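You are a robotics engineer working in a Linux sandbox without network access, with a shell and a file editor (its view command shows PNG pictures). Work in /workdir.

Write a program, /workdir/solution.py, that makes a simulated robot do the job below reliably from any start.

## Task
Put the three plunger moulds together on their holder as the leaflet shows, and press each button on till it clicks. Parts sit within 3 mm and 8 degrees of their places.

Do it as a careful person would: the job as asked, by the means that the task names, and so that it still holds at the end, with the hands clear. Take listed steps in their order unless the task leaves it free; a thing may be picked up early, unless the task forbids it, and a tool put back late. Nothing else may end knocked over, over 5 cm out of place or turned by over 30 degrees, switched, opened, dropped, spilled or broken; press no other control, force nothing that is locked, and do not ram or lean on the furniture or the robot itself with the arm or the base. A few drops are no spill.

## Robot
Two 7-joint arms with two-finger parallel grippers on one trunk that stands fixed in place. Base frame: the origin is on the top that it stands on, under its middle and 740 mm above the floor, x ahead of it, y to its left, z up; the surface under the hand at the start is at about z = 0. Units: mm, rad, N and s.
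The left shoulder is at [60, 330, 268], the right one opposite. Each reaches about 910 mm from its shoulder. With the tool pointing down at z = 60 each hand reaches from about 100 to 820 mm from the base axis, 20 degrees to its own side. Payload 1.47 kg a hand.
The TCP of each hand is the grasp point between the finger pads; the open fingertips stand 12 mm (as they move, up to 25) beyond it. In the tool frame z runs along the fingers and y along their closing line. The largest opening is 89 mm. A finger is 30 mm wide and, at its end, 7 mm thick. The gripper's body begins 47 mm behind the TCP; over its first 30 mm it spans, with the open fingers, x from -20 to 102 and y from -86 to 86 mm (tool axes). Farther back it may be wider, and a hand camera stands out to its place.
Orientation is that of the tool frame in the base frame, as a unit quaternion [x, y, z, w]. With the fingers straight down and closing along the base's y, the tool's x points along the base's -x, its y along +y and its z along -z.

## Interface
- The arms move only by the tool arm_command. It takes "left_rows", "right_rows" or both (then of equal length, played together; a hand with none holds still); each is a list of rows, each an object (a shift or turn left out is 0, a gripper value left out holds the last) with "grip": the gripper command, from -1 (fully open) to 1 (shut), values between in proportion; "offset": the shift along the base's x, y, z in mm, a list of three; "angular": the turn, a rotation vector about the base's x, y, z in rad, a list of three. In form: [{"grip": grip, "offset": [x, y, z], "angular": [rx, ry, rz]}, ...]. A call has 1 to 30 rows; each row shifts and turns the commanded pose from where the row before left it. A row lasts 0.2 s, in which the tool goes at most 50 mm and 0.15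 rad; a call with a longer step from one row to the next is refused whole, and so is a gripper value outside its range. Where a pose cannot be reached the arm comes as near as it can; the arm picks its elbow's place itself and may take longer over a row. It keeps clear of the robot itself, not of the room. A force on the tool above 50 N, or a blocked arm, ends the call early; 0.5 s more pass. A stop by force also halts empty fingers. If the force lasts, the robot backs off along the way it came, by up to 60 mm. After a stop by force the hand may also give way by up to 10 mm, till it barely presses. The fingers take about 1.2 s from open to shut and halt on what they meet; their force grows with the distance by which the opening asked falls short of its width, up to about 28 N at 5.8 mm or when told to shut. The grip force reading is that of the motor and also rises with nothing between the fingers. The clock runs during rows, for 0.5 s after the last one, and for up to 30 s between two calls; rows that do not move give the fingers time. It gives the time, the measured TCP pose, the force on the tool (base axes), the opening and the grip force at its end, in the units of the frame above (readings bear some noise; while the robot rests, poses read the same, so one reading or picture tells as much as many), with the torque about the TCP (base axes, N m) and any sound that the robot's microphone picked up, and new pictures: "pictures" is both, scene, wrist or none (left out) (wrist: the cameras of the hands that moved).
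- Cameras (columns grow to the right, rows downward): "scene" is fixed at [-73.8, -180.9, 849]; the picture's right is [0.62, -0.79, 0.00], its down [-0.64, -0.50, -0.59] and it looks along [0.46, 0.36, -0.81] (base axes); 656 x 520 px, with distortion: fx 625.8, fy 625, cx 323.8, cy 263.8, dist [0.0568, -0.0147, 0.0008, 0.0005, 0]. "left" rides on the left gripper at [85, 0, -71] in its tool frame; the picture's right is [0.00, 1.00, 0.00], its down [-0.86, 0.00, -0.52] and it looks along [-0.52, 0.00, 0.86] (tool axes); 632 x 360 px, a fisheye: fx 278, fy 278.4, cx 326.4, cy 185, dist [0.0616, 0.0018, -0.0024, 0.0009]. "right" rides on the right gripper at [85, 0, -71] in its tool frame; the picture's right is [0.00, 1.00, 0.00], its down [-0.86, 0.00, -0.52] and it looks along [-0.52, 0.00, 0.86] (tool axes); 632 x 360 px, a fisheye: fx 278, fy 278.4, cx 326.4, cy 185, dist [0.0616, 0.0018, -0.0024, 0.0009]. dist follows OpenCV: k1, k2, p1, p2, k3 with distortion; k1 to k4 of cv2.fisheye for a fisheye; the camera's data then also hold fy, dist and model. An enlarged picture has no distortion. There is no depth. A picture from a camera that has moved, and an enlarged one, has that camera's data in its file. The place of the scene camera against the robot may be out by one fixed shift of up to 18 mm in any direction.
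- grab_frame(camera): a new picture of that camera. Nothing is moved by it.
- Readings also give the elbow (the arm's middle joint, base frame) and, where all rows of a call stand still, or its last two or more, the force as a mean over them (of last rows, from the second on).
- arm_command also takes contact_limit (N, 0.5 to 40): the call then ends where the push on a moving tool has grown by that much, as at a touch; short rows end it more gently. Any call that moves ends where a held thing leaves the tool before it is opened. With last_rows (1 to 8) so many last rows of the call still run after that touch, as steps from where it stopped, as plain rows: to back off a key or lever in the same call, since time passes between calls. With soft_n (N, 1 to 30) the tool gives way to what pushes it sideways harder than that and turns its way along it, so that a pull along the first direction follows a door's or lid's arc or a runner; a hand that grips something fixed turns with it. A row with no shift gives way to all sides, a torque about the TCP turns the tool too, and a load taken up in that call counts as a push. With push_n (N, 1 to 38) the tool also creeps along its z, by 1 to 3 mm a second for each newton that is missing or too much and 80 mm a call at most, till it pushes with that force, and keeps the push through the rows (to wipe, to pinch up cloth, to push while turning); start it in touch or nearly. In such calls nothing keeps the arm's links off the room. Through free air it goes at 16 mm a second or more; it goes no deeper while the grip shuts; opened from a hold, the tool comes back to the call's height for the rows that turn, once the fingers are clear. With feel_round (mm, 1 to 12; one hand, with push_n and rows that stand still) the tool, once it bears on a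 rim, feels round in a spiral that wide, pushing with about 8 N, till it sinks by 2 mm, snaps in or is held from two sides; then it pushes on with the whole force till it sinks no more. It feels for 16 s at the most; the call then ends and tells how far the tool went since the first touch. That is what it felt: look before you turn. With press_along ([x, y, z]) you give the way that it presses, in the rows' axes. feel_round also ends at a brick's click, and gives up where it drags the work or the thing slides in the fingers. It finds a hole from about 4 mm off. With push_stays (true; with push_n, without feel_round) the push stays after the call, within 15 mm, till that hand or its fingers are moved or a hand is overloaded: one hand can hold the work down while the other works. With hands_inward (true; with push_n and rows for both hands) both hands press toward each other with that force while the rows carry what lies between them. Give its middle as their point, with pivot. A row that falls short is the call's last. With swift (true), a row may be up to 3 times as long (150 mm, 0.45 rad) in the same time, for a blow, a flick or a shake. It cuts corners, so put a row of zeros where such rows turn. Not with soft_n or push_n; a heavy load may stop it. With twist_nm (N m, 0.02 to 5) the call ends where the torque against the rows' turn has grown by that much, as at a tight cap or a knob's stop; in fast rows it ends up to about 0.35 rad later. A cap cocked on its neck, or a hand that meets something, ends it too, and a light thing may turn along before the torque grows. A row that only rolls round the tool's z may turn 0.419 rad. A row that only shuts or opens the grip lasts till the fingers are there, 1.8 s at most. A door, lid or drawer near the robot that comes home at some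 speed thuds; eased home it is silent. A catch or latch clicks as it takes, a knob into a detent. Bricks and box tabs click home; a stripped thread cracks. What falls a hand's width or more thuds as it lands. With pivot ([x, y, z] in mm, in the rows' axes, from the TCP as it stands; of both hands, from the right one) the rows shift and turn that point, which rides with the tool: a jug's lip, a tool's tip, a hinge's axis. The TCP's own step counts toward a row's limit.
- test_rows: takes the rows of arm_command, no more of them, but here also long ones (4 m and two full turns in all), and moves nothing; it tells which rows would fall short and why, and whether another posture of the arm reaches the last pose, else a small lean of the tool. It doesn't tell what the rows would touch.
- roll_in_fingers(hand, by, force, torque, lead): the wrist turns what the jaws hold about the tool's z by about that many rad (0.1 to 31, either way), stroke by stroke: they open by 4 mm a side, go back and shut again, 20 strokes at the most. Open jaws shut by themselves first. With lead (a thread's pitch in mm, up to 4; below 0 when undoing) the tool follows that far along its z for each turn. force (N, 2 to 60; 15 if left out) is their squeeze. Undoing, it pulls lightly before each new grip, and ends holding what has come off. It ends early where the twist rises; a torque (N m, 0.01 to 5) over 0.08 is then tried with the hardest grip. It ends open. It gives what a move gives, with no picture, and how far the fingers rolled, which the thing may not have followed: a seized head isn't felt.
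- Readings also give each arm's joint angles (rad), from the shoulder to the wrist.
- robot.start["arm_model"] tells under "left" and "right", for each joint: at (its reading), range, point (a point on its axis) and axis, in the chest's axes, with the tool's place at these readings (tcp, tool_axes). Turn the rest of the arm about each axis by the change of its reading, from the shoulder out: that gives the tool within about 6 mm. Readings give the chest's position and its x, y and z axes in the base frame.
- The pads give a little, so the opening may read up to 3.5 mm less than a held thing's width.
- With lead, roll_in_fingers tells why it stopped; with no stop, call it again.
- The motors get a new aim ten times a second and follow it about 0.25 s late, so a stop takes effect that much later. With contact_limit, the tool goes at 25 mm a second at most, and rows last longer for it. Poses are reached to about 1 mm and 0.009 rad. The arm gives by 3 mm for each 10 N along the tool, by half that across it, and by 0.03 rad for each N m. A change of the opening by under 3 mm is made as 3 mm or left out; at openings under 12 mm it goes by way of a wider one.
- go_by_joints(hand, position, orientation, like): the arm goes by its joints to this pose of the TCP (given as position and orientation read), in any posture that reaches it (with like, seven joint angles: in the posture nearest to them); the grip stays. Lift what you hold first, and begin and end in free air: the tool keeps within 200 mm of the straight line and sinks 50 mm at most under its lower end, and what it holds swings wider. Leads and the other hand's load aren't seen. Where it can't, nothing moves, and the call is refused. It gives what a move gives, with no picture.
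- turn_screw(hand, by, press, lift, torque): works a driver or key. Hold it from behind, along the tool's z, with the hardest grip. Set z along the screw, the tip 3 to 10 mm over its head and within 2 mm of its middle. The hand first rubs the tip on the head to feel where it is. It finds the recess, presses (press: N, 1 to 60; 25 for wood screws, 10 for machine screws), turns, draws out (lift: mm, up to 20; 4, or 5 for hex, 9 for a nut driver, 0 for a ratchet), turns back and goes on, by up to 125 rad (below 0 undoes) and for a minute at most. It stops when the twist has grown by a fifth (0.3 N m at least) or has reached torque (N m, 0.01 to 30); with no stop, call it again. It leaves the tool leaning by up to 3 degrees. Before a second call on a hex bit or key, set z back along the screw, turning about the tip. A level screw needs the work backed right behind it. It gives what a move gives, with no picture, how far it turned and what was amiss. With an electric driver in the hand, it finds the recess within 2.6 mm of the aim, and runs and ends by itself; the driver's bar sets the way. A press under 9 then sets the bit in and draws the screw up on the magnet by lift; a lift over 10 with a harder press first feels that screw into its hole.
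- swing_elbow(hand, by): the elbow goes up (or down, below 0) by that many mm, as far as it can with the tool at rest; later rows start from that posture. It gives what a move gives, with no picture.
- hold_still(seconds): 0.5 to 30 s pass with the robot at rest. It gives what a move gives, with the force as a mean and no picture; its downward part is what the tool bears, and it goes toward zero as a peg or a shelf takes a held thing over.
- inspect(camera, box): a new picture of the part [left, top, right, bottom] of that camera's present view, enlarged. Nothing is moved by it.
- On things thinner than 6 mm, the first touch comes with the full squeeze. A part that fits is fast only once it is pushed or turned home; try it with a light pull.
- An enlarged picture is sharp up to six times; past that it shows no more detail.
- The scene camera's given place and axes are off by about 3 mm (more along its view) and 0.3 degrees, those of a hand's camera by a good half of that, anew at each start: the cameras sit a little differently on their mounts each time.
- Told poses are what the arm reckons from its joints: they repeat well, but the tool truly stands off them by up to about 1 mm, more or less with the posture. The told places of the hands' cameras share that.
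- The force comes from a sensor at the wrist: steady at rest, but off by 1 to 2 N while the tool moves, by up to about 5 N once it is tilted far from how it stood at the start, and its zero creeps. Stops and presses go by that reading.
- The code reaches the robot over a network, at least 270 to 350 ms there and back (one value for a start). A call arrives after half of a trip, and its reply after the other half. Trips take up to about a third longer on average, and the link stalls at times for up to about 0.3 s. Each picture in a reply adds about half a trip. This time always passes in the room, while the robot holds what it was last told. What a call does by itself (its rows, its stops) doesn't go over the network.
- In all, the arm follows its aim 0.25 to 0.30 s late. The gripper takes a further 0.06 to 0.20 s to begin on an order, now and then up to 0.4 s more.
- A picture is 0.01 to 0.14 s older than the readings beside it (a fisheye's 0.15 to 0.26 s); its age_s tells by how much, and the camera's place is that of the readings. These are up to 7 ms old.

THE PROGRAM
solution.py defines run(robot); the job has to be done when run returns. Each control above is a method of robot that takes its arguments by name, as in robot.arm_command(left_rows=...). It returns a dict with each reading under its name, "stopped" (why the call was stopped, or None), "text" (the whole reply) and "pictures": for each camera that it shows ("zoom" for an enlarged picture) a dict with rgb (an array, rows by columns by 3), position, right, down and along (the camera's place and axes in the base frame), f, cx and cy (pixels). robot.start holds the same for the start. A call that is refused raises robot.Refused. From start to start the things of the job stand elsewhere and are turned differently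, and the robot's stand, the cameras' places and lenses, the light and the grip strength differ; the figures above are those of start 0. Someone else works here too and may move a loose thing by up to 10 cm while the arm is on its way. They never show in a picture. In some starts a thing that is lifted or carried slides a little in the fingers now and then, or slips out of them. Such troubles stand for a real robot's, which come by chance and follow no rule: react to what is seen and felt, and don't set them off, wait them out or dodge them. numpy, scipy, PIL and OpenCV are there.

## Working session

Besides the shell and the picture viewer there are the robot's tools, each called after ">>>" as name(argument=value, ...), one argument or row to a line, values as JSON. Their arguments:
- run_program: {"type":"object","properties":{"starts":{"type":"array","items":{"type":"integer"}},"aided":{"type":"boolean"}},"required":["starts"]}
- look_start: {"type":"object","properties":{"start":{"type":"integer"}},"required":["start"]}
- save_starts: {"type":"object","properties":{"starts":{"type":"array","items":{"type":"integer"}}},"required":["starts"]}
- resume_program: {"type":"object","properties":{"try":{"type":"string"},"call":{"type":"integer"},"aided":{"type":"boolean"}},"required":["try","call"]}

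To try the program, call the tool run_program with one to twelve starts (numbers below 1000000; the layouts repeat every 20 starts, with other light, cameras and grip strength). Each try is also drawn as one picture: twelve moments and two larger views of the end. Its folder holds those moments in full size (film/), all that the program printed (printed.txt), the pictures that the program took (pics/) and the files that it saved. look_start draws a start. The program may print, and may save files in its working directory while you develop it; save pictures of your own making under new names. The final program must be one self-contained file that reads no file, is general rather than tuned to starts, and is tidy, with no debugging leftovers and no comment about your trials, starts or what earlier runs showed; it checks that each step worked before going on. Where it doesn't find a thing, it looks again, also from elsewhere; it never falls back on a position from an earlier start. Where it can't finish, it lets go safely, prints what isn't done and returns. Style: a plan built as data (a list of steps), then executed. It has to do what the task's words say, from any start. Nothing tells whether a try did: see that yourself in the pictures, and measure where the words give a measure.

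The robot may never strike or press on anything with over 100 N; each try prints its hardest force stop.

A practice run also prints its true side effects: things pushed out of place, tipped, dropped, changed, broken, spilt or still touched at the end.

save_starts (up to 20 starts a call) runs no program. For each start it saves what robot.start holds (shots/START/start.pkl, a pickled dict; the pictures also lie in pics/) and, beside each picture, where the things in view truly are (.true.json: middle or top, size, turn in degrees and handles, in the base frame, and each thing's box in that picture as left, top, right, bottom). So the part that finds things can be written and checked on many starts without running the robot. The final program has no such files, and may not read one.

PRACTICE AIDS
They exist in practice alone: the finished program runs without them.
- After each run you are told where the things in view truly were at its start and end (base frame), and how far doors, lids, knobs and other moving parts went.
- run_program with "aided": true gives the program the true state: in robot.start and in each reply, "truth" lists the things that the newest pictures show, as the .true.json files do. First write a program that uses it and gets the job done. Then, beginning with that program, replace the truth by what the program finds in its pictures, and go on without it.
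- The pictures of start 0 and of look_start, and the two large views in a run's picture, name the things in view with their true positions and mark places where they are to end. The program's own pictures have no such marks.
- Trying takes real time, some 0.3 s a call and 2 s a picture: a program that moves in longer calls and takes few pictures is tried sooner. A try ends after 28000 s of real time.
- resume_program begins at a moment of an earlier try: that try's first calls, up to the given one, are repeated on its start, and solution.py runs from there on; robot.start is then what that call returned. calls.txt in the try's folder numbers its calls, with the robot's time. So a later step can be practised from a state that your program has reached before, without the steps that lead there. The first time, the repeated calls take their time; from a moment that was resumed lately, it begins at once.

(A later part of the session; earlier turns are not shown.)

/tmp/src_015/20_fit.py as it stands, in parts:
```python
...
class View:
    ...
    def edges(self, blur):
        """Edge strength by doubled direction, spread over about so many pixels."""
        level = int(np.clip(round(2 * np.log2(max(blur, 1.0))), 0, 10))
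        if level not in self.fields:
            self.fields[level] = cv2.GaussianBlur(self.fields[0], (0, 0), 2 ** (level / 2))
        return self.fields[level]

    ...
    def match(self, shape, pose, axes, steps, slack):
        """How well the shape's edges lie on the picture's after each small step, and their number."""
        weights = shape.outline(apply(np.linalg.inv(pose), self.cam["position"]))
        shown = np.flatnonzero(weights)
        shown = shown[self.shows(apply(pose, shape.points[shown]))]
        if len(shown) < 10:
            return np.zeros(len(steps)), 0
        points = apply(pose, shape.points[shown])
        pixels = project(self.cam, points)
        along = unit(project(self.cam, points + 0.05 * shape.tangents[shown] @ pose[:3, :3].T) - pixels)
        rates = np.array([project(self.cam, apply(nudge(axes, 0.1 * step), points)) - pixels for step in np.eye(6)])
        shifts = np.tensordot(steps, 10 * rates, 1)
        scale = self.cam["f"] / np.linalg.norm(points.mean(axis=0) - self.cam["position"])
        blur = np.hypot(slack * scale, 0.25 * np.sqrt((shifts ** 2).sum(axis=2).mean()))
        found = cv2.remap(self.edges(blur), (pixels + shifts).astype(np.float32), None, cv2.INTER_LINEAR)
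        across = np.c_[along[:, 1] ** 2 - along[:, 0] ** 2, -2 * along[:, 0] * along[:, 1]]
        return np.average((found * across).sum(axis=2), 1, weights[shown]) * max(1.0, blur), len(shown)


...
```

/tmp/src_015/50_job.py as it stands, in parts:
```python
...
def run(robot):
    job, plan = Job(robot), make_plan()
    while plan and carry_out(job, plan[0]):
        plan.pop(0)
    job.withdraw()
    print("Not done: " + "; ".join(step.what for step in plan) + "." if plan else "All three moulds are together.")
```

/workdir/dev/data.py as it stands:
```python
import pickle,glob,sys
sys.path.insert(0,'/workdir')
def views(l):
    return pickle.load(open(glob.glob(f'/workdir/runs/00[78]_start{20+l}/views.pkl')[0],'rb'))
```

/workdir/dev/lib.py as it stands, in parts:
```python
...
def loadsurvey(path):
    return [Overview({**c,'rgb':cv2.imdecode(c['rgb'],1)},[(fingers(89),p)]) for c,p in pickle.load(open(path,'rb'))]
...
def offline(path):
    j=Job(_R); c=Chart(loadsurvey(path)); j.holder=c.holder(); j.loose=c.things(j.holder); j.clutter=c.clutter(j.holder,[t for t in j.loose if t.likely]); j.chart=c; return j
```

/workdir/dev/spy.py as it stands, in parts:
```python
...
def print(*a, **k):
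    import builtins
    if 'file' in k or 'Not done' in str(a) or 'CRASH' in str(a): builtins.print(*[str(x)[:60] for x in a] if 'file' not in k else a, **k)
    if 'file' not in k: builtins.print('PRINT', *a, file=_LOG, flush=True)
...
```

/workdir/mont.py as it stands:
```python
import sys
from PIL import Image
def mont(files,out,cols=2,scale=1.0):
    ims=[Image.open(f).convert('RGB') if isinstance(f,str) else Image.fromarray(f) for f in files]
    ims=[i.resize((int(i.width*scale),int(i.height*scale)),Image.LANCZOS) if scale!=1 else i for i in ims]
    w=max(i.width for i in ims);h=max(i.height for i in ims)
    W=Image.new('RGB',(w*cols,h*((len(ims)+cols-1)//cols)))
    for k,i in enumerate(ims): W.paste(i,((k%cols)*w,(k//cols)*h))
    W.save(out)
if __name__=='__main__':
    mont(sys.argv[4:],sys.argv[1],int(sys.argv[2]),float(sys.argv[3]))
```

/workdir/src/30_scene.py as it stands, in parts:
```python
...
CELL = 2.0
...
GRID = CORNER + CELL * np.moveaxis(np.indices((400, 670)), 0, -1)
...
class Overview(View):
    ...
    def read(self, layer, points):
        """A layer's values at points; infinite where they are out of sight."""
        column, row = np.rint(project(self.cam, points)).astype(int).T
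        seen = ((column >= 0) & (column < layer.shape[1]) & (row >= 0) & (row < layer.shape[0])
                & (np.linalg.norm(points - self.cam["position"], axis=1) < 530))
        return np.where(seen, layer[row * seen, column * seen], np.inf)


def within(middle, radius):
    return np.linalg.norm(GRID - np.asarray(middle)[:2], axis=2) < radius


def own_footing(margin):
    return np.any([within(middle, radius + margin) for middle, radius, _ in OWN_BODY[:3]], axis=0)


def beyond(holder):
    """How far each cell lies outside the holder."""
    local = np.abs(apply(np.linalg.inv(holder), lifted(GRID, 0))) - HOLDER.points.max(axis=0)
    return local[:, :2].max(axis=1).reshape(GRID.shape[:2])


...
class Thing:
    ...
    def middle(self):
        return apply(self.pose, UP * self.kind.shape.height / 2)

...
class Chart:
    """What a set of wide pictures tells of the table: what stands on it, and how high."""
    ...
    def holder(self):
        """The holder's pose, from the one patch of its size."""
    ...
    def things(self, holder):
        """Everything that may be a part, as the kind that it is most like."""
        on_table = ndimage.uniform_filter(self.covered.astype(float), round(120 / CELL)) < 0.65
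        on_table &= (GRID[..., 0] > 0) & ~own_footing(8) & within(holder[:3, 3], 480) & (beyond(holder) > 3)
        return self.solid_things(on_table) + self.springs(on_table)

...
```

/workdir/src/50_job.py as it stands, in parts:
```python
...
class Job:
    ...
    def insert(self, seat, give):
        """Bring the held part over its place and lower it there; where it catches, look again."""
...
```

```bash
cd /workdir; cat src/50_job.py
```

```text
# ---------------------------------------------------------------- the job

LOOKOUTS = [(380, 290, -90), (300, 110, -90), (380, -60, -90), (300, -200, -90),        # x, y from the holder, yaw
            (380, -260, -270), (300, -110, -270), (380, 60, -270), (300, 210, -270)]


class Setback(Exception):
    """Something did not go as meant; the step can be begun anew."""


class Job:
    def __init__(self, robot):
        self.arms = {name: Arm(robot, name) for name in ("left", "right")}
        self.arm = self.arms["left"]
        self.holder = self.clutter = None
        self.surveys, self.charted = 0, False
        self.held, self.width = None, 0.0   # the part in the fingers, with its pose in the tool frame
        self.loose, self.placed = [], {}
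        self.offered, self.clicked = set(), set()
        self.letdowns = []                  # places where a part was thought to be but was not got
        self.failed = []                    # ways in which a part could not be taken

    # moving about

    def engage(self, name):
        """Make one arm the working one, with the other out of its way."""
        self.park(self.arms["left" if name == "right" else "right"])
        self.arm = self.arms[name]
        return self.arm

    def park(self, arm):
        """Take an arm aside from the work, held out so far that its elbow stays over its shoulder."""
        side = np.sign(arm.base[1])
        aside = -30 if self.holder is None else np.clip(side * (self.holder[1, 3] - arm.base[1]) + 600, -50, 280)
        at = np.array([*(arm.base + [np.sqrt(430 ** 2 - aside ** 2), side * aside]), 340])
        if np.linalg.norm(arm.way.at - at) > 20:
            self.soar(arm, Way(at, arm.easy_yaw(at)))

    @staticmethod
    def soar(arm, way, **options):
        """Take an empty hand to a way high over the table."""
        start = arm.way.at_height(max(arm.way.at[2], way.at[2]))
        arm.go(start, *steps_out(start, way), way, **options)

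    def relief(self, without=None):
        others = [thing for thing in [*self.loose, *self.placed.values()] if thing.likely and thing is not without]
        return Relief(self.clutter * ~footprint([without] if without else []), self.holder, others)

    def follow(self, ways, **options):
        if not ways or not self.arm.go(*ways, **options):
            raise Setback("the way was blocked")

    def approach(self, way, opening):
        """The route for the empty hand to a way."""
        return route(self.relief(), self.arm.way, way, hand_points(opening))

    def stand_over(self, seat, opening):
        """Bring an empty hand over a seat, upright."""
        at = self.goal(BUTTON, seat)[:3, 3]
        for name in self.arms:
            arm = self.engage(name)
            for off in np.roll([0, 45, -45], self.surveys):
                ways = self.approach(with_tips_at(Way(at, arm.easy_yaw(at) + off), ABOVE_ALL, opening), opening)
                if ways and arm.can_go(ways, opening):
                    return self.follow(ways, opening=opening)
        raise Setback(f"the {seat.name} seat is out of reach")

    # looking

    def look_around(self, middle, lookouts):
        """Wide pictures of the table about a y, from other places than the last time."""
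        arm, views, shift = self.engage("left"), [], (-20, 0, 30)[self.surveys % 3]
        for x, y, yaw in lookouts:
            at = np.array([x + shift, middle + y + shift, 230.0])
            self.soar(arm, Way(at, np.clip(yaw, arm.easy_yaw(at) - 120, arm.easy_yaw(at) + 120)), opening=FULL_OPEN)
            views.append(Overview(arm.picture(), [arm.screen()]))
        return views

    def view_of(self, points, *before):
        """A close-up by the working hand, in which the given things may hide others."""
        return View(self.arm.close_up(points), [self.arm.screen(), *((one.kind.shape, one.pose) for one in before)])

    def goal(self, kind, seat):
        return self.holder @ frame([seat.offset, 0, kind.level])

    def sight_goal(self, kind, seat, held):
        """Where a part belongs, by what it rests on as the working hand's camera shows that now."""
        goal = self.goal(kind, seat)
        base = self.placed.get((CUPS[seat], seat), self.placed.get((STAMPS[seat], seat)))
        others = [thing for thing in [held, *self.placed.values()] if thing is not base]
        if base is None:
            around = apply(goal, [[x, y, 0] for x in (-70, 70) for y in (-50, 50)])
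            pose, score = fit(HOLDER, self.holder, [self.view_of(around, *others)], [1, 1, 1, 0, 0, 0.3], goal)
            return pose @ frame([seat.offset, 0, kind.level]) if score > 0.25 else goal
        guess = frame([*base.pose[:2, 3], self.goal(base.kind, seat)[2, 3]], bearing(base.pose[:3, 0]))
        view = self.view_of(base.points, *others)
        pose, score = fit(base.kind.shape, guess, [view], [1.2, 1.2, 0.7, 0, 0, 2 * bool(base.kind.pattern)])
        if score < 0.6 * base.kind.convincing and view.shows(base.points).mean() > 0.6:
            raise Setback(f"the {base.kind.name} is no longer in its place")
        return (pose if score > base.kind.convincing else guess) @ frame((kind.level - base.kind.level) * UP)

    def check_place(self, kind, seat):
        """Whether a part is at its place. It counts as placed if it sits right, and as loose if askew."""
        self.placed.pop((kind, seat), None)
        goal = self.goal(kind, seat)
        view = self.view_of(apply(goal, kind.shape.points), *self.placed.values())
        spread = [1.5, 1.5, 2, 2, 2, kind.pattern / 24]
        turns = (0, 90, 180, 270) if kind is SPRING else (0,)
        thing = Thing(kind, *max((fit(kind.shape, goal @ frame(yaw=turn), [view], spread, rounds=14) for turn in turns),
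                                 key=lambda one: one[1]), sure=True)
        if thing.score < kind.convincing:
            return False
        off = np.linalg.inv(goal) @ thing.pose
        turned_by = abs(wrap(bearing(off[:3, 0]), kind.period)) if kind.period else 0
        if np.linalg.norm(off[:2, 3]) > 3.5 or abs(off[2, 3]) > 3.5 or max(tilt(off), turned_by) > 7:
            self.loose.append(thing)
        else:
            self.placed[kind, seat] = thing
        return True

    def review(self, seat):
        """Look how far a mould is really built, from the top down."""
        kinds = [kind for kind in (BUTTON, SPRING, CUPS[seat], STAMPS[seat]) if (kind, seat) in self.offered]
        if kinds:
            self.stand_over(seat, 60)
        for kind in kinds:
            if self.check_place(kind, seat):
                break

    # fetching a part

    def find(self, kind):
        def rank(thing):
            letdowns = sum(np.linalg.norm((thing.middle - place)[:2]) < 15 for place in self.letdowns)
            astray = max(0, np.linalg.norm(thing.middle - self.holder[:3, 3]) - 330) / 300
            return thing.sure + 0.2 * (thing.kind is kind) + thing.score - 0.3 * letdowns - astray

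        alike = [thing for thing in self.loose if thing.kind is kind or thing.kind.colour == kind.colour and not thing.sure]
        if not alike:
            raise Setback(f"no {kind.name} is to be seen")
        return max(alike, key=rank)

    def examine(self, thing):
        """Make sure from close by of what a thing is and how it stands or lies."""
        kinds, at = [kind for kind in KINDS if kind.colour == thing.kind.colour], thing.middle
        seen = recognise(kinds, at, [self.view_of(thing.points, *self.placed.values())])
        if seen.score < 1.3 * seen.kind.convincing:
            reach = max(0.9 * thing.kind.shape.height, 22)
            around = [[at[0] + x, at[1] + y, 10] for x in (-reach, reach) for y in (-reach, reach)]
            lying = recognise(kinds, at, [self.view_of(around, *self.placed.values())], toppled=True)
            seen = max(seen, lying, key=lambda one: one.score)
        if seen.score < seen.kind.convincing:
            self.letdowns.append(at)
            raise Setback(f"there is no {thing.kind.name} where one was seen")
        thing.kind, thing.pose, thing.sure = seen.kind, seen.pose, True

    def choose_grasp(self, thing, goal):
        """The best grasp that an arm can carry out: for the goal, or failing that for a bare spot."""
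        relief = self.relief(without=thing)
        for target in [goal, None] if thing.upright else [None]:
            spots = relief.bare_spots(self.holder[:3, 3]) if target is None else []
            offers = {name: Planner(arm, relief).grasps(thing, self.failed, target, spots) for name, arm in self.arms.items()}
            prices = {name: grasps[0].price + 2 * (name == "right") + (name != self.arm.name)
                      for name, grasps in offers.items() if grasps}
            for name in sorted(prices, key=prices.get):
                arm = self.engage(name)
                for grasp in offers[name][:20]:
                    opening = grasp.width + SPARE
                    there = self.approach(with_tips_at(grasp.take, ABOVE_ALL, opening), opening)
                    onward = route(relief, grasp.take, with_tips_at(grasp.give, ABOVE_ALL, opening), hand_points(opening))
                    if there and onward and arm.can_go([*there, grasp.take, *onward, grasp.give], opening):
                        return grasp, there
        self.letdowns.append(thing.middle)
        raise Setback(f"there is no clear way to take the {thing.kind.name}")

    def fetch(self, kind, goal):
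        """Take up a part of a kind, after a close look at it."""
        while not self.held:
            thing = self.find(kind)
            grasp, there = self.choose_grasp(thing, goal)
            self.failed.append(grasp.take)
            self.follow(there, opening=grasp.width + SPARE)
            if thing.sure:
                self.pick(thing, grasp)
            else:
                self.examine(thing)
            self.failed.pop()
        return grasp

    def pick(self, thing, grasp):
        arm, kind = self.arm, thing.kind
        self.follow([with_tips_at(grasp.take, thing.points[:, 2].max() + 12, grasp.width + SPARE)], step=25)
        self.follow([grasp.take], step=5, contact_limit=6)
        pose, score = fit(kind.shape, thing.pose, [self.view_of(thing.points, *self.placed.values())],
                          [2, 2, 1, 0, 0, kind.pattern / 24 if thing.upright else 3])
        if score < 0.85 * kind.convincing or np.linalg.norm((pose - thing.pose)[:2, 3]) > 4:
            raise Setback(f"the {kind.name} has moved")
        arm.set_jaws(0)
        if not arm.laden or abs(arm.reading("grip_width") - grasp.width) > 4:
            raise Setback(f"the fingers missed the {kind.name}")
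        self.held, self.width = Thing(kind, np.linalg.inv(arm.pose) @ pose), grasp.width
        self.held.pose[1, 3] -= 0.7 * apply(self.held.pose, UP * (kind.hold + 5))[1]
        self.loose.remove(thing)
        self.clutter *= ~footprint([thing])

    # putting it down

    def check_grip(self):
        if not self.arm.laden:
            raise Setback(f"the {self.held.kind.name} slipped out of the fingers")

    def carry(self, way):
        """Bring the held part to a way, the last stretch gently from above."""
        load = np.vstack([hand_points(self.width), self.held.points])
        try:
            self.follow(route(self.relief(), self.arm.way, way.shifted(8 * UP), load, clearance=16), step=25)
            self.arm.go(way, step=4, contact_limit=4)
        finally:
            self.check_grip()

    def sight_held(self):
        """Learn how the part lies in the fingers now; gives it as it stands in the room."""
        arm, kind = self.arm, self.held.kind
        thing = self.held.moved(arm.pose)
        view, axes = self.view_of(thing.points), frame(apply(thing.pose, UP * (kind.hold + 10)), arm.way.yaw)
        for doubt in (1, 2, 3):
            spread = [2 * doubt, 0.7, 2.5 * doubt, 0, 3 * doubt, kind.pattern / 24 * doubt]
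            pose, score = fit(kind.shape, thing.pose, [view], spread, axes, rounds=14)
            if score > kind.convincing:
                self.held.pose = np.linalg.inv(arm.pose) @ pose
                return Thing(kind, pose)
        raise Setback(f"the {kind.name} lies badly in the fingers")

    def insert(self, seat, give):
        """Bring the held part over its place and lower it there; where it catches, look again."""
        arm, kind = self.arm, self.held.kind
        lift = UP * (kind.entry - kind.level + 8)
        self.carry(give.shifted(lift))
        self.offered.add((kind, seat))
        for _ in range(3):
            goal = self.sight_goal(kind, seat, self.sight_held())
            give = way_onto(goal, self.held, arm.way.yaw)
            arm.go(give.shifted(lift))
            arm.heard = ""
            arm.go(give.shifted(UP * (3 if kind is BUTTON else 1.2)), step=4, contact_limit=6)
            self.check_grip()
            if arm.pose[2, 3] < give.at[2] + 6:
                return
            arm.go(give.shifted(lift), step=10)
        raise Setback(f"the {kind.name} catches on its way in")

    def release(self):
        """Open the fingers and lift them clear."""
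        opening = min(round(self.arm.reading("grip_width")) + 12, FULL_OPEN)
        self.arm.set_jaws(opening)
        self.held = None
        self.arm.rise(with_tips_at(self.arm.way, ABOVE_ALL, opening).at[2], step=20)

    def set_aside(self):
        """Set the held part on a bare spot; if none can be reached, on whatever lies below."""
        arm, relief = self.arm, self.relief()
        ways = Planner(arm, relief).set_downs(self.held, self.width, relief.bare_spots(self.holder[:3, 3]))
        for price, way in sorted(ways, key=lambda one: one[0] + abs(one[1].yaw - arm.way.yaw) / 200)[:20]:
            there = route(relief, arm.way, way.shifted(40 * UP), hand_points(self.width))
            if price < np.inf and there and arm.can_go([*there, way], self.width):
                with suppress(Setback):
                    return self.carry(way)
            if not arm.laden:
                return
        arm.go(with_tips_at(arm.way, 2, self.width), step=5, contact_limit=3)

    # the steps of the plan

    def survey(self):
        """Learn where the holder and the loose parts are, and how far the moulds are built."""
        self.surveys += 1
        if self.holder is None:
            middle = (300, 190, 80)[self.surveys % 3]
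            self.holder = Chart(self.look_around(middle, [one for one in LOOKOUTS if abs(one[1]) < 150])).holder()
        if self.holder is None:
            raise Setback("the holder is not to be seen")
        chart = Chart(self.look_around(self.holder[1, 3], LOOKOUTS))
        if not self.offered:
            self.holder = chart.holder()
        if self.holder is None:
            raise Setback("the holder is not to be seen")
        self.loose = chart.things(self.holder)
        self.clutter = chart.clutter(self.holder, [thing for thing in self.loose if thing.likely])
        for seat in SEATS:
            self.review(seat)
        self.charted = True

    def mount(self, kind, seat):
        grasp = self.fetch(kind, self.goal(kind, seat))
        if grasp.aside:
            self.carry(grasp.give)
            self.release()
            raise Setback(f"the {kind.name} had to be set down anew first")
        self.insert(seat, grasp.give)
        if kind is BUTTON:
            if not self.arm.snapped:
                self.arm.press(most=11)
            self.clicked = self.clicked | {seat} if self.arm.snapped else self.clicked - {seat}
        self.release()
        self.check_place(kind, seat)
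        if not self.is_mounted(kind, seat):
            raise Setback(f"the {kind.name} does not sit right")

    def click(self, seat):
        """Press a button on with the shut fingers."""
        self.stand_over(seat, 0)
        arm, top = self.arm, apply(self.placed[BUTTON, seat].pose, UP * BUTTON.shape.height)
        arm.go(with_tips_at(arm.way._replace(at=top), top[2] + 5, 0), step=5)
        arm.press(most=28)
        arm.rise(with_tips_at(arm.way, ABOVE_ALL, 0).at[2])
        if not arm.snapped:
            raise Setback("no click was heard")
        self.clicked.add(seat)

    def is_charted(self):
        return self.charted

    def is_mounted(self, kind, seat):
        return (kind, seat) in self.placed

    def has_clicked(self, seat):
        return seat in self.clicked

    def let_go(self):
        """After a setback: free the hand, and no longer trust what was seen."""
        if self.held and self.arm.laden:
            self.set_aside()
        self.release()
        self.charted = False

    def withdraw(self):
        for arm in self.arms.values():
            self.park(arm)


# ---------------------------------------------------------------- the plan

ATTEMPTS = 8
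Step = namedtuple("Step", "what do is_done arguments")


def make_plan():
    """The leaflet's steps in its order."""
    def mount(what, kind, seat):
        return Step(what.format(seat.name), Job.mount, Job.is_mounted, (kind, seat))

    plan = [Step("find the holder and the parts", Job.survey, Job.is_charted, ())]
    plan += [mount("set the {} stamp in its seat", STAMPS[seat], seat) for seat in SEATS]
    plan += [mount("put the {} cup over its stamp", CUPS[seat], seat) for seat in SEATS]
    plan += [mount("put a spring on the {} mould", SPRING, seat) for seat in SEATS]
    for seat in SEATS:
        plan += [mount("put a button on the {} mould", BUTTON, seat),
                 Step(f"press the {seat.name} mould's button till it clicks", Job.click, Job.has_clicked, (seat,))]
    return plan


def run(robot):
    """Always do the first step that is not done, until none is left or one has failed too often."""
    job, plan, failures = Job(robot), make_plan(), Counter()
    while left := [step for step in plan if not step.is_done(job, *step.arguments)]:
        step = left[0]
        if failures[step] == ATTEMPTS:
            break
        try:
            step.do(job, *step.arguments)
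        except Setback as setback:
            print(f"To {step.what}: {setback}.")
            failures[step] += 1
            job.let_go()
    job.withdraw()
    print("Not done: " + "; ".join(step.what for step in left) + "." if left else "All three moulds are together.")
```

```bash
cd /workdir; cat dev/spy.py dev/lib.py dev/s15.py build.sh dev/rep.py; ls dev runs; which py-spy
```

```text
# ---- development instrumentation (not part of the final program)
import pickle, sys, time, traceback, os
np.set_printoptions(precision=1, suppress=True, linewidth=200)
_LOG = open('log.txt', 'w'); _ST = {'truth': [], 'n': 0, 'depth': 0, 'r': None}
def LOG(*a):
    print(*a, file=_LOG, flush=True)
def _desc(p): return np.r_[p[:3, 3], bearing(p[:3, 0]), tilt(p)]
def _caller():
    f = sys._getframe(2); out = []
    while f and len(out) < 3:
        if not f.f_code.co_name.startswith(('_', '<')) and f.f_code.co_name not in ('go', 'command', 'call'): out.append(f.f_code.co_name)
        f = f.f_back
    return '<'.join(out)
class _Spy:
    def __init__(s, robot): s._r = robot; s.start = robot.start; s.Refused = robot.Refused; s.calls = 0
    def __getattr__(s, name):
        def _call(**k):
            r = getattr(s._r, name)(**k); s.calls += 1
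            if r.get('truth'):
                _ST['truth'] = r['truth']
                for t in r['truth'] if name == 'grab_frame' else []:
                    z = {'stamp': (32, 42), 'cup': (15, 30), 'spring': (10, 55), 'button': (8, 74)}.get(t['name'].split()[-1])
                    key = str(t['name']) + str(t['centre'])
                    if z and key not in _ST and (t['centre'][2] not in z or t['tilt'] > 2): _ST[key] = 1; LOG('ODD', {a: b for a, b in t.items() if a != 'box'})
            if name == 'test_rows': LOG('#%d' % s.calls, 'test', 'ok' if 'would fall short' not in r['text'] else r['text'][:260].replace('\n', ' '))
            elif 'time_s' in r and name not in ('inspect', 'grab_frame'):
                h = 'left' if 'left_rows' in k or k.get('hand') == 'left' else 'right'
                extra = {a: b for a, b in r.items() if 'sound' in a or 'heard' in a}
                snd = [l for l in r['text'].split('\n') if any(w in l for w in ('click', 'thud', 'sound', 'short', 'crack'))]
                LOG('#%d' % s.calls, 't%.0f' % r['time_s'], _caller(), h[0], np.array(r[h + '_position']), 'F', np.array(r[h + '_contact_force']), 'w', r[h + '_grip_width'], r[h + '_gripper_force'], 'E', np.array(r[h + '_elbow']).astype(int), r['stopped'] or '', extra or '', ' '.join(snd)[:200])
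            return r
        return _call
_fit0 = fit
def fit(shape, pose, views, spread, axes=None, **k):
    p, s = _fit0(shape, pose, views, spread, axes, **k)
    if not isinstance(views[0], Overview) and shape is not OPEN_FINGERS:
        name = next((kd.name for kd in KINDS if kd.shape is shape), 'holder'); mid = apply(p, UP * shape.height / 2); msg = ''
        if name != 'holder':
            T = [t for t in _ST['truth'] if name.split()[-1] in t['name']]
            if T:
                t = min(T, key=lambda t: np.linalg.norm(t['centre'] - mid)); msg = 'err %s yaw %.1f %s' % (mid - t['centre'], wrap(bearing(p[:3, 0]) - t['yaw'], 30), t['name'])
        v = views[0]
        if not hasattr(v, '_id'):
            _ST['n'] += 1; v._id = _ST['n']
            pickle.dump(dict(name=name, guess=pose, pose=p, spread=spread, axes=axes, who=_caller(), truth=_ST['truth'], cam={**v.cam, 'rgb': cv2.imencode('.jpg', v.cam['rgb'], [1, 97])[1]},
                             screens=[(next((kd.name for kd in KINDS if kd.shape is sh), None) or round(2 * (abs(sh.corners[0][:, 1]).min() + 1)), q) for sh, q in v.screens]), open('fit%03d.pkl' % v._id, 'wb'))
        if 'recognise' not in _caller(): LOG('   fit%03d' % v._id, _caller().split('<')[0], name, _desc(p), 'moved', _desc(p)[:4] - _desc(pose)[:4], 's%.2f' % s, msg)
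    return p, s
fit.__doc__ = _fit0.__doc__
_rec0 = recognise
def recognise(kinds, at, views, doubt, **k):
    t = _rec0(kinds, at, views, doubt, **k)
    if not isinstance(views[0], Overview):
        T = min(_ST['truth'], key=lambda q: np.linalg.norm(q['centre'] - t.middle), default=None)
        LOG('   fit%03d examine' % views[0]._id, t.kind.name, _desc(t.pose), 's%.2f' % t.score, T and 'err %s %s' % (t.middle - T['centre'], T['name']))
    return t
_Chart0 = Chart.__init__
def _chart(s, views):
    _ST['depth'] += 1
    pickle.dump([({**v.cam, 'rgb': cv2.imencode('.jpg', v.cam['rgb'], [1, 98])[1]}, v.screens[0][1]) for v in views], open('survey%d.pkl' % _ST['depth'], 'wb'))
    _Chart0(s, views)
Chart.__init__ = _chart
_survey0 = Job.survey
def _survey(s, *a, **k):
    _survey0(s, *a, **k); LOG('SURVEY', _desc(s.holder), ' '.join('%s(%d,%d;%d)%.2f' % (t.kind.name, *t.middle[:2], tilt(t.pose), t.score) for t in s.loose))
Job.survey = _survey
_choose0 = Job.choose_grasp
def _choose(s, thing, *a, **k):
    LOG('==', thing.kind.name, thing.middle); r = _choose0(s, thing, *a, **k); LOG('   grasp', s.arm.name, *['(yaw %.0f pitch %.0f)' % w[1:] for w in r if isinstance(w, Way)]); return r
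Job.choose_grasp = _choose
def print(*a, **k):
    import builtins
    if 'file' in k or 'Not done' in str(a) or 'CRASH' in str(a): builtins.print(*[str(x)[:60] for x in a] if 'file' not in k else a, **k)
    if 'file' not in k: builtins.print('PRINT', *a, file=_LOG, flush=True)
_run0 = run
def run(robot):
    try: _run0(_Spy(robot))
    except Exception as e: LOG(traceback.format_exc()); print('CRASH', repr(e))
import glob,sys,pickle,time
sys.path.insert(0,'/workdir');sys.path.insert(0,'/workdir/dev')
for _f in sorted(glob.glob('/workdir/src/*.py')): exec(compile(open(_f).read(),_f,'exec'))
from mont import mont
from data import views as survey_views
np.set_printoptions(precision=2,suppress=True,linewidth=160)
def draw(view,items,im=None,col=(255,0,0),r=0):
    im=(view.cam['rgb'] if im is None else im).copy()
    for shape,pose in items:
        s=shape.outline(apply(np.linalg.inv(pose),view.cam['position'])); P=apply(pose,shape.points[s>0]); P=P[view.shows(P)]
        for u in project(view.cam,P) if len(P) else []: cv2.circle(im,(int(round(u[0])),int(round(u[1]))),r,col,-1)
    return im
def L(run,n):
    d=pickle.load(open(f'/workdir/runs/{run}/{n}.pkl','rb')); return d['cam'],d['r']
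def desc(p): return np.r_[p[:3,3],bearing(p[:3,0]),tilt(p)]
R_,S_,H_=SEATS
LENS=np.array([85.3,0,-70.8])
def tool_of(cam):
    c,s=np.cos(np.radians(31.16)),np.sin(np.radians(31.16))
    y=cam['right']; z=unit(c*cam['along']-s*cam['down']); x=np.cross(y,z)
    T=np.eye(4);T[:3,:3]=np.c_[x,y,z];T[:3,3]=cam['position']-T[:3,:3]@LENS;return T
KN={k.name:k for k in KINDS}
def rundir(tag):
    return sorted(glob.glob(f'/workdir/runs/*{tag}'))[-1]
def loadfit(path):
    d=pickle.load(open(path,'rb')); d['cam']['rgb']=cv2.imdecode(d['cam']['rgb'],1)
    d['view']=View(d['cam'],[(KN[n].shape if isinstance(n,str) else fingers(n),q) for n,q in d['screens']])
    d['shape']=HOLDER if d['name']=='holder' else KN[d['name']].shape
    return d
def loadsurvey(path):
    return [Overview({**c,'rgb':cv2.imdecode(c['rgb'],1)},[(fingers(89),p)]) for c,p in pickle.load(open(path,'rb'))]
class _R:
    Refused=RuntimeError
    start=pickle.load(open('/workdir/shots/0/start.pkl','rb'))
def offline(path):
    j=Job(_R); c=Chart(loadsurvey(path)); j.holder=c.holder(); j.loose=c.things(j.holder); j.clutter=c.clutter(j.holder,[t for t in j.loose if t.likely]); j.chart=c; return j
from lib import *
from truth import load
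from multiprocessing import Pool
cv2.setNumThreads(1)
def one(p):
    s=int(p.split('start')[1].split('/')[0]); t0=time.time(); j=offline(p); dt=time.time()-t0
    T=[t for t in load(s%20)[1] if t['name'].split()[-1] in('stamp','cup','spring','button')]
    used=set(); msg=[]; lo={}
    for t in T:
        n=t['name'].replace('mould ',''); c=[x for x in j.loose if np.linalg.norm((x.middle-t['centre'])[:2])<8]
        ok=[x for x in c if x.kind.name==n]; used|={id(x) for x in ok}
        if not ok: msg.append('MISS %s%s as %s'%(n,t['centre'][:2],[(x.kind.name,round(x.score,2)) for x in c]))
        else: lo[n.split()[-1]]=min(lo.get(n.split()[-1],9),ok[0].score)
    F=sorted([x for x in j.loose if id(x) not in used],key=lambda x:-x.score)
    return p.split('/')[-2]+' %.0fs '%dt+' '.join('%s%.2f'%(k[:2],v) for k,v in sorted(lo.items()))+' '+' '.join(msg)+' | %d false: '%len(F)+' '.join('%s(%d,%d)%.2f'%(x.kind.name[:3]+x.kind.name.split()[-1][:3],*x.middle[:2],x.score) for x in F[:3])
for r in Pool(2).map(one,sorted(sum([glob.glob(f'/workdir/runs/{a}/survey1.pkl') for a in sys.argv[1:]],[]))): print(r)
#!/bin/sh
cd /workdir
if [ "$1" = final ]; then cat src/*.py > solution.py; else cat src/*.py dev/spy.py $1 > solution.py; fi
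python -c "import ast;ast.parse(open('solution.py').read())" && wc -l solution.py
import sys,glob,re
for d in sorted(glob.glob(f'/workdir/runs/{sys.argv[1]}_*'),key=lambda s:int(s.split('start')[1])):
    L=open(d+'/log.txt').read().split('\n'); n=0
    print('##',d.split('/')[-1],[l for l in L if l.startswith('#') and ' t' in l and 'test' not in l][-1].split()[:2],'snaps',sum("'snap'" in l for l in L),'stops',sum('stopped in' in l for l in L),'failedtests',sum(' test ' in l and 'test ok' not in l for l in L),'surveys',sum(l.startswith('SURVEY') for l in L))
    last=''
    for l in L:
        if l.startswith('#'): last=l.split()[0]
        if l.startswith('PRINT') and 'All three' not in l or 'Error' in l: print('   ',last,l[6:150])
        if l.startswith('ODD'): print('   ',l[:170])
        if 'thud' in l and l.startswith('#'): print('   ',l[:130])
dev:
base.py
data.py
dims.py
dims2.py
dims3.py
dims4.py
e1.py
e2.py
e3.py
e4.py
e5.py
fit.py
lib.py
rep.py
s1.py
s10.py
s11.py
s12.py
s13.py
s14.py
s15.py
s2.py
s3.py
s4.py
s5.py
s6.py
s7.py
s8.py
s9.py
shape.py
show.py
spy.py
t1.py
t2.py
t3.py
t4.py
t5.py
t6.py
t7.py
t8.py
x1.py

runs:
002_start0
003_start0
004_start0
005_start0
006_start0
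007_start20
007_start21
007_start22
007_start23
007_start24
007_start25
007_start26
007_start27
007_start28
007_start29
008_start30
008_start31
008_start32
008_start33
008_start34
008_start35
008_start36
008_start37
008_start38
008_start39
009_start42
009_start43
010_start42
010_start44
010_start45
010_start46
011_start40
011_start41
011_start43
011_start47
011_start48
011_start49
012_start40
013_start41
013_start43
013_start47
013_start48
013_start49
013_start50
013_start51
013_start52
013_start53
013_start54
013_start55
013_start56
014_start41
015_start57
015_start58
015_start59
015_start60
015_start61
015_start62
015_start63
015_start64
015_start65
015_start66
015_start67
015_start68
016_start68
017_start64which: no py-spy in (/usr/local/sbin:/usr/local/bin:/usr/sbin:/usr/bin:/sbin:/bin)
```

```bash
cd /workdir; J=/tmp/bash_jobs.1000/e7dc6b088eae; cat $J/stdout; kill -- -$(cat $J/pid); cd dev; cat > p1.py <<'E'
from lib import *
import cProfile,pstats
cv2.setNumThreads(1)
cProfile.run("j=offline('/workdir/runs/015_start57/survey1.pkl')",'/tmp/prof')
pstats.Stats('/tmp/prof').sort_stats('cumtime').print_stats(18)
print([(t.kind.name,t.middle[:2].round(),round(t.score,2)) for t in j.loose])
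E
timeout 300 python p1.py | cut -c1-1500; echo $OMP_NUM_THREADS $OPENBLAS_NUM_THREADS
```

```text
Sat Dec 26 20:06:08 2026    /tmp/prof

         4450347 function calls (4450345 primitive calls) in 36.112 seconds

   Ordered by: cumulative time
   List reduced from 299 to 18 due to restriction <18>

   ncalls  tottime  percall  cumtime  percall filename:lineno(function)
        1    0.000    0.000   36.112   36.112 {built-in method builtins.exec}
        1    0.000    0.000   36.112   36.112 <string>:1(<module>)
        1    0.000    0.000   36.112   36.112 /workdir/dev/lib.py:35(offline)
      218    0.362    0.002   33.843    0.155 /workdir/src/20_fit.py:64(fit)
     2398    0.033    0.000   33.177    0.014 /workdir/src/20_fit.py:59(agreement)
     7150    0.035    0.000   33.140    0.005 /workdir/src/20_fit.py:60(<genexpr>)
     4752    2.020    0.000   33.105    0.007 /workdir/src/20_fit.py:33(match)
        1    0.000    0.000   32.913   32.913 /workdir/src/30_scene.py:182(things)
        1    0.001    0.001   32.713   32.713 /workdir/src/30_scene.py:188(solid_things)
       51    0.005    0.000   32.350    0.634 /workdir/src/30_scene.py:138(recognise)
   163376   19.291    0.000   19.291    0.000 {method 'reduce' of 'numpy.ufunc' objects}
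    30727    0.019    0.000   17.109    0.001 {method 'sum' of 'numpy.ndarray' objects}
    51122    2.732    0.000    4.327    0.000 /workdir/src/10_shapes.py:38(hides)
     5238    0.334    0.000    3.798    0.001 /workdir/src/20_fit.py:24(shows)
     4739    2.641    0.001    2.641    0.001 {remap}
    43775    1.479    0.000    2.395    0.000 /workdir/src/00_head.py:49(project)
     4752    0.409    0.000    2.374    0.000 /workdir/src/10_shapes.py:75(outline)


[('square stamp', array([ 448., -404.]), 0.06), ('square cup', array([ 218., -169.]), 0.51), ('round stamp', array([ 548., -152.]), 0.15), ('round cup', array([ 342., -368.]), 0.24), ('square stamp', array([546., 230.]), 0.15), ('round stamp', array([ 546., -302.]), 0.12), ('square cup', array([ 240., -400.]), 0.14), ('hexagon cup', array([ 258., -292.]), 0.21), ('hexagon cup', array([ 414., -215.]), 0.57), ('round cup', array([449., -45.]), 0.56), ('button', array([108., 408.]), 0.13), ('square stamp', array([303., 215.]), 0.45), ('round stamp', array([165.,  75.]), 0.44), ('round stamp', array([249., 173.]), 0.5), ('button', array([389., 195.]), 0.85), ('button', array([ 476., -160.]), 0.72), ('button', array([274., -75.]), 0.63), ('round stamp', array([216., 400.]), 0.1), ('button', array([230., 402.]), 0.13), ('square stamp', array([246., 400.]), 0.1), ('button', array([494., 400.]), 0.08), ('button', array([426., 400.]), 0.11), ('hexagon stamp', array([536., -60.]), 0.05), ('square stamp', array([572., 400.]), 0.09), ('button', array([294., 402.]), 0.1), ('button', array([342., 402.]), 0.12), ('hexagon stamp', array([530., 400.]), 0.07), ('button', array([384., 402.]), 0.14), ('square stamp', array([536., -86.]), 0.05), ('round stamp', array([536., 134.]), 0.11), ('round stamp', array([ 618., -164.]), 0.12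), ('square stamp', array([ 670., -164.]), 0.06), ('round stamp', array([536., 164.]), 0.14), ('square stamp', array([536.,  68.]), 0.07), ('round stamp', array([536., 
```

```bash
cd /workdir/dev; cat > p2.py <<'E'
from lib import *
ims=[]
for r in sys.argv[1:]:
    c=Chart(loadsurvey(f'/workdir/runs/{r}/survey1.pkl')); h=c.holder()
    on_table = ndimage.uniform_filter(c.covered.astype(float), round(120 / CELL)) < 0.65
    on_table &= (GRID[..., 0] > 0) & ~own_footing(8) & within(h[:3, 3], 480) & (beyond(h) > 3)
    im=np.dstack([c.covered*255,c.veiled*150,on_table*120]).astype(np.uint8)[::-1,::-1]
    ims.append(im)
im=np.vstack([np.hstack(ims[:2]),np.hstack(ims[2:4])]); cv2.imwrite('/tmp/p2.png',im[...,::-1])
E
python p2.py 015_start57 015_start58 015_start61 015_start68; sed -n '/def things/,/def clutter/p' /tmp/src_015/30_scene.py
```

```text
    def things(self):
        """Everything that may be a part, as the kind that it is most like."""
        found = []
        on_table = ndimage.uniform_filter(self.covered.astype(float), round(90 / CELL)) < 0.6
        on_table &= (GRID[..., 0] > 0) & ~own_footing(8)
        depth = ndimage.gaussian_filter(self.depth, 1.0)
        for place in peaks(depth, on_table & (depth > 6) & (depth < 26), 14):
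            views = nearest(self.views, [*place, 10], 2)
            spot = GRID[within(place, 0.8 * depth[cells(place)])]
            colour = colour_of(views, lifted(spot, 10.0)) if views else None
            kinds = [kind for kind in KINDS if kind.colour == colour]
            found += [recognise(kinds, place, views, 4.0)] if kinds else []
        busy = ndimage.gaussian_filter(np.minimum(carve(self.views, "busy", GRID, 8.0), 1.6), 1.3)
        solid = (self.depth >= 10) | cv2.erode(self.veiled.astype(np.uint8), disc(16))
        apart = ndimage.distance_transform_edt(solid == 0) * CELL > 20
        for place in peaks(busy, on_table & apart & (busy > 0.8), 14):
            alone = np.mean(busy[within(place, 24) & ~within(place, 15)] < 0.7)
            found.append(Thing(SPRING, frame([*place, 0]), alone ** 2 * (busy[cells(place)] - 0.7)))
        return [thing for thing in found if thing.score > 0.3]

    def heights(self, holder, things):
        """How high all but the given things may stand. What is broad, like a leaflet, slopes back."""
        local = np.abs(apply(np.linalg.inv(holder), lifted(GRID, 0))) - HOLDER.points.max(axis=0)
        beyond = local[:, :2].max(axis=1).reshape(GRID.shape[:2])
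        other = (cv2.morphologyEx(self.veiled.astype(np.uint8), cv2.MORPH_OPEN, disc(4)) > 0) & (beyond > 14)
        other &= ~own_footing(14)
        for thing in things:
            other &= ~within(thing.middle, thing.kind.shape.radius + 10)
        broad = ndimage.distance_transform_edt(self.depth < 50) * CELL < 72
        behind = GRID[..., 0] - np.maximum.accumulate(np.where(self.covered, CORNER[0], GRID[..., 0]), axis=0)
        limit = np.where(broad, 15 + 2 * behind, 95)
        heights = np.zeros(other.shape, np.float32)
        for height in np.arange(10.0, 271.0, 10.0):
            heights[other] = height
            other &= limit > height
            other[other] = carve(self.views, "odd", GRID[other], height) > TRANSLUCENT
        heights = np.maximum(cv2.morphologyEx(heights, cv2.MORPH_CLOSE, disc(14)), HOLDER.height * (beyond < 0))
        for middle, radius, height in OWN_BODY:
            heights[within(middle, radius)] = height
        return heights


class Relief:
    """The heights of all that the hand must keep off, widened by various margins."""
    MARGINS = (18, 12, 8, 4)

    def __init__(self, ground, things):
        heights = ground.copy()
        for thing in things:
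            np.maximum.at(heights, cells(thing.points), thing.points[:, 2])
        self.wide = {margin: cv2.dilate(heights, disc(margin)) for margin in self.MARGINS}

    def depth(self, points, margin):
        """How far the points would have to rise to be clear."""
        return float((self.wide[margin][cells(points)] - points[:, 2]).max())

    def room(self, points):
        return next((margin for margin in self.MARGINS if self.depth(points, margin) < -1), 0)
```

View /tmp/p2.png

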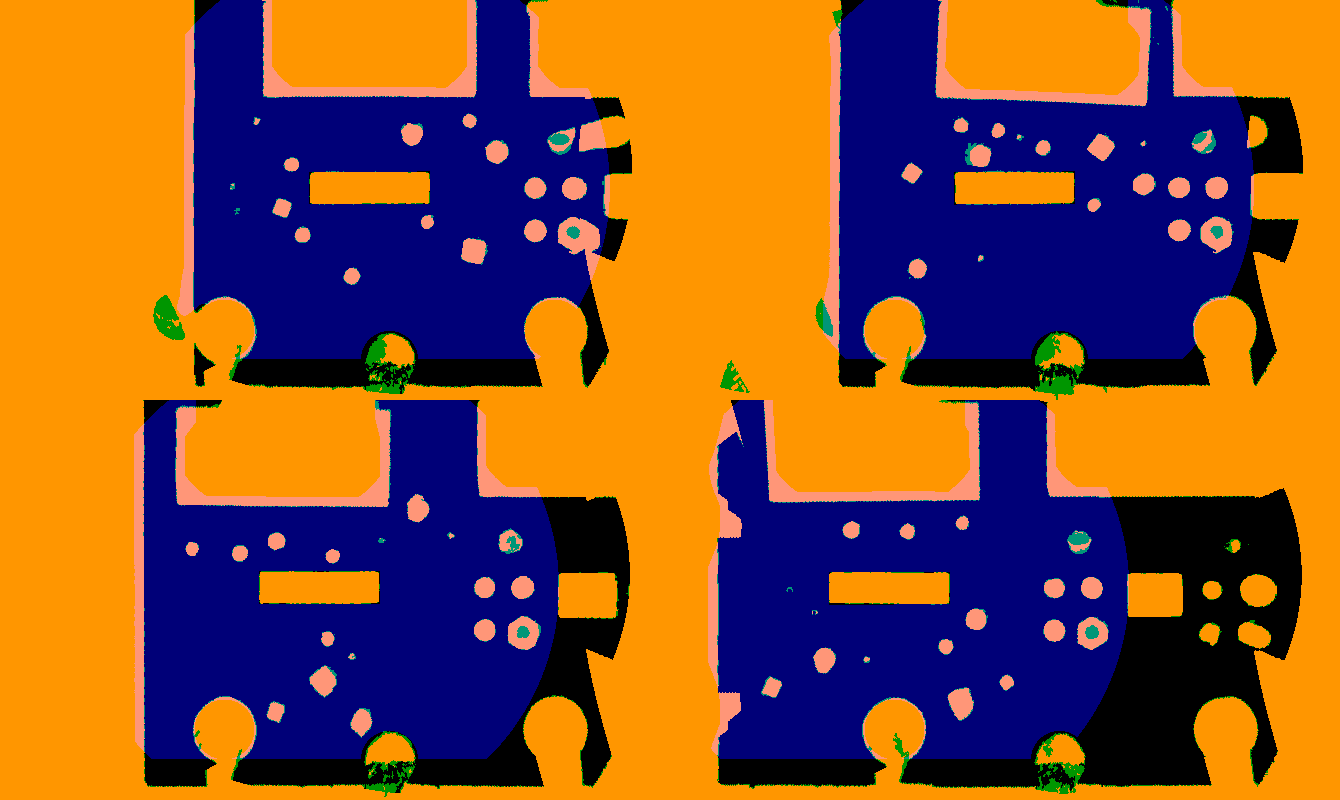

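```bash
cd /workdir; cat > /tmp/sub.py <<'E'
def sub(f,a,b):
    f='/workdir/'+f; s=open(f).read(); assert s.count(a)==1,(f,a,s.count(a)); open(f,'w').write(s.replace(a,b))
E
python - <<'E'
import sys; sys.path.insert(0,'/tmp')
from sub import sub
sub('src/30_scene.py','''        on_table = ndimage.uniform_filter(self.covered.astype(float), round(120 / CELL)) < 0.65
        on_table &= (GRID[..., 0] > 0) & ~own_footing(8) & within(holder[:3, 3], 480) & (beyond(holder) > 3)
''','''        on_table = ndimage.distance_transform_edt(self.depth < 40) * CELL > 45
        on_table &= (GRID[..., 0] > 0) & ~own_footing(8) & within(holder[:3, 3], 450) & (beyond(holder) > 3)
''')
sub('src/20_fit.py','''        shifts = np.tensordot(steps, 10 * rates, 1)
''','''        shifts = np.tensordot(steps.astype(np.float32), 10 * rates.astype(np.float32), 1)
''')
sub('src/20_fit.py','''0.25 * np.sqrt((shifts ** 2).sum(axis=2).mean()))
        found = cv2.remap(self.edges(blur), (pixels + shifts).astype(np.float32), None, cv2.INTER_LINEAR)
        across = np.c_[along[:, 1] ** 2 - along[:, 0] ** 2, -2 * along[:, 0] * along[:, 1]]
        return np.average((found * across).sum(axis=2), 1, weights[shown]) * max(1.0, blur), len(shown)
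''','''0.25 * np.sqrt(2 * np.mean(shifts ** 2)))
        found = cv2.remap(self.edges(blur), pixels.astype(np.float32) + shifts, None, cv2.INTER_LINEAR)
        across = np.c_[along[:, 1] ** 2 - along[:, 0] ** 2, -2 * along[:, 0] * along[:, 1]] * weights[shown, None]
        return np.einsum("spk,pk->s", found, across) * max(1.0, blur) / weights[shown].sum(), len(shown)
''')
E
cd dev; timeout 300 python p1.py | cut -c1-1500
```

```text
Sat Dec 26 20:06:50 2026    /tmp/prof

         1208962 function calls (1208960 primitive calls) in 5.792 seconds

   Ordered by: cumulative time
   List reduced from 294 to 18 due to restriction <18>

   ncalls  tottime  percall  cumtime  percall filename:lineno(function)
        1    0.000    0.000    5.792    5.792 {built-in method builtins.exec}
        1    0.000    0.000    5.792    5.792 <string>:1(<module>)
        1    0.000    0.000    5.792    5.792 /workdir/dev/lib.py:35(offline)
       59    0.087    0.001    3.825    0.065 /workdir/src/20_fit.py:64(fit)
      649    0.007    0.000    3.682    0.006 /workdir/src/20_fit.py:59(agreement)
     1969    0.003    0.000    3.675    0.002 /workdir/src/20_fit.py:60(<genexpr>)
     1320    0.210    0.000    3.672    0.003 /workdir/src/20_fit.py:33(match)
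        1    0.001    0.001    3.654    3.654 /workdir/src/30_scene.py:182(things)
        1    0.001    0.001    3.478    3.478 /workdir/src/30_scene.py:188(solid_things)
       17    0.001    0.000    3.307    0.195 /workdir/src/30_scene.py:138(recognise)
       29    0.001    0.000    1.315    0.045 /workdir/src/30_scene.py:78(carve)
      362    0.365    0.001    1.299    0.004 /workdir/src/30_scene.py:42(read)
        1    0.049    0.049    1.155    1.155 /workdir/src/30_scene.py:211(clutter)
    14552    0.701    0.000    1.133    0.000 /workdir/src/10_shapes.py:38(hides)
    41433    1.038    0.000    1.038    0.000 {method 'reduce' of 'numpy.ufunc' objects}
    12494    0.696    0.000    1.010    0.000 /workdir/src/00_head.py:49(project)
     1500    0.088    0.000    0.998    0.001 /workdir/src/20_fit.py:24(shows)
     1320    0.728    0.001    0.728    0.001 {remap}


[('square cup', array([ 218., -169.]), 0.51), ('round cup', array([ 342., -368.]), 0.24), ('hexagon cup', array([ 258., -292.]), 0.21), ('hexagon cup', array([ 414., -215.]), 0.57), ('round cup', array([449., -45.]), 0.56), ('square stamp', array([303., 215.]), 0.45), ('round stamp', array([165.,  75.]), 0.44), ('button', array([110., 408.]), 0.13), ('round stamp', array([249., 173.]), 0.5), ('button', array([390., 195.]), 0.85), ('button', array([ 476., -160.]), 0.72), ('square cup', array([ 264., -390.]), 0.14), ('square stamp', array([ 432., -390.]), 0.07), ('button', array([274., -75.]), 0.63), ('square cup', array([ 276., -366.]), 0.28), ('square stamp', array([ 452., -362.]), 0.1), ('round stamp', array([ 422., -338.]), 0.09), ('spring', array([ 270., -348.]), np.float64(0.86)), ('spring', array([474., 266.]), np.float64(0.78)), ('spring', array([296., 302.]), np.float64(0.75)), ('spring', array([346.,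 316.]), np.float64(0.65)), ('spring', array([  6., 296.]), np.float64(0.38)), ('spring', array([56., 12.]), np.float64(0.2)), ('spring', array([ 58., -10.]), np.float64(0.22)), ('spring', array([ 130., -344.]), np.float64(0.25)), ('spring', array([130., 340.]), np.float64(0.15)), ('spring', array([518., 226.]), np.float64(0.16))]
```

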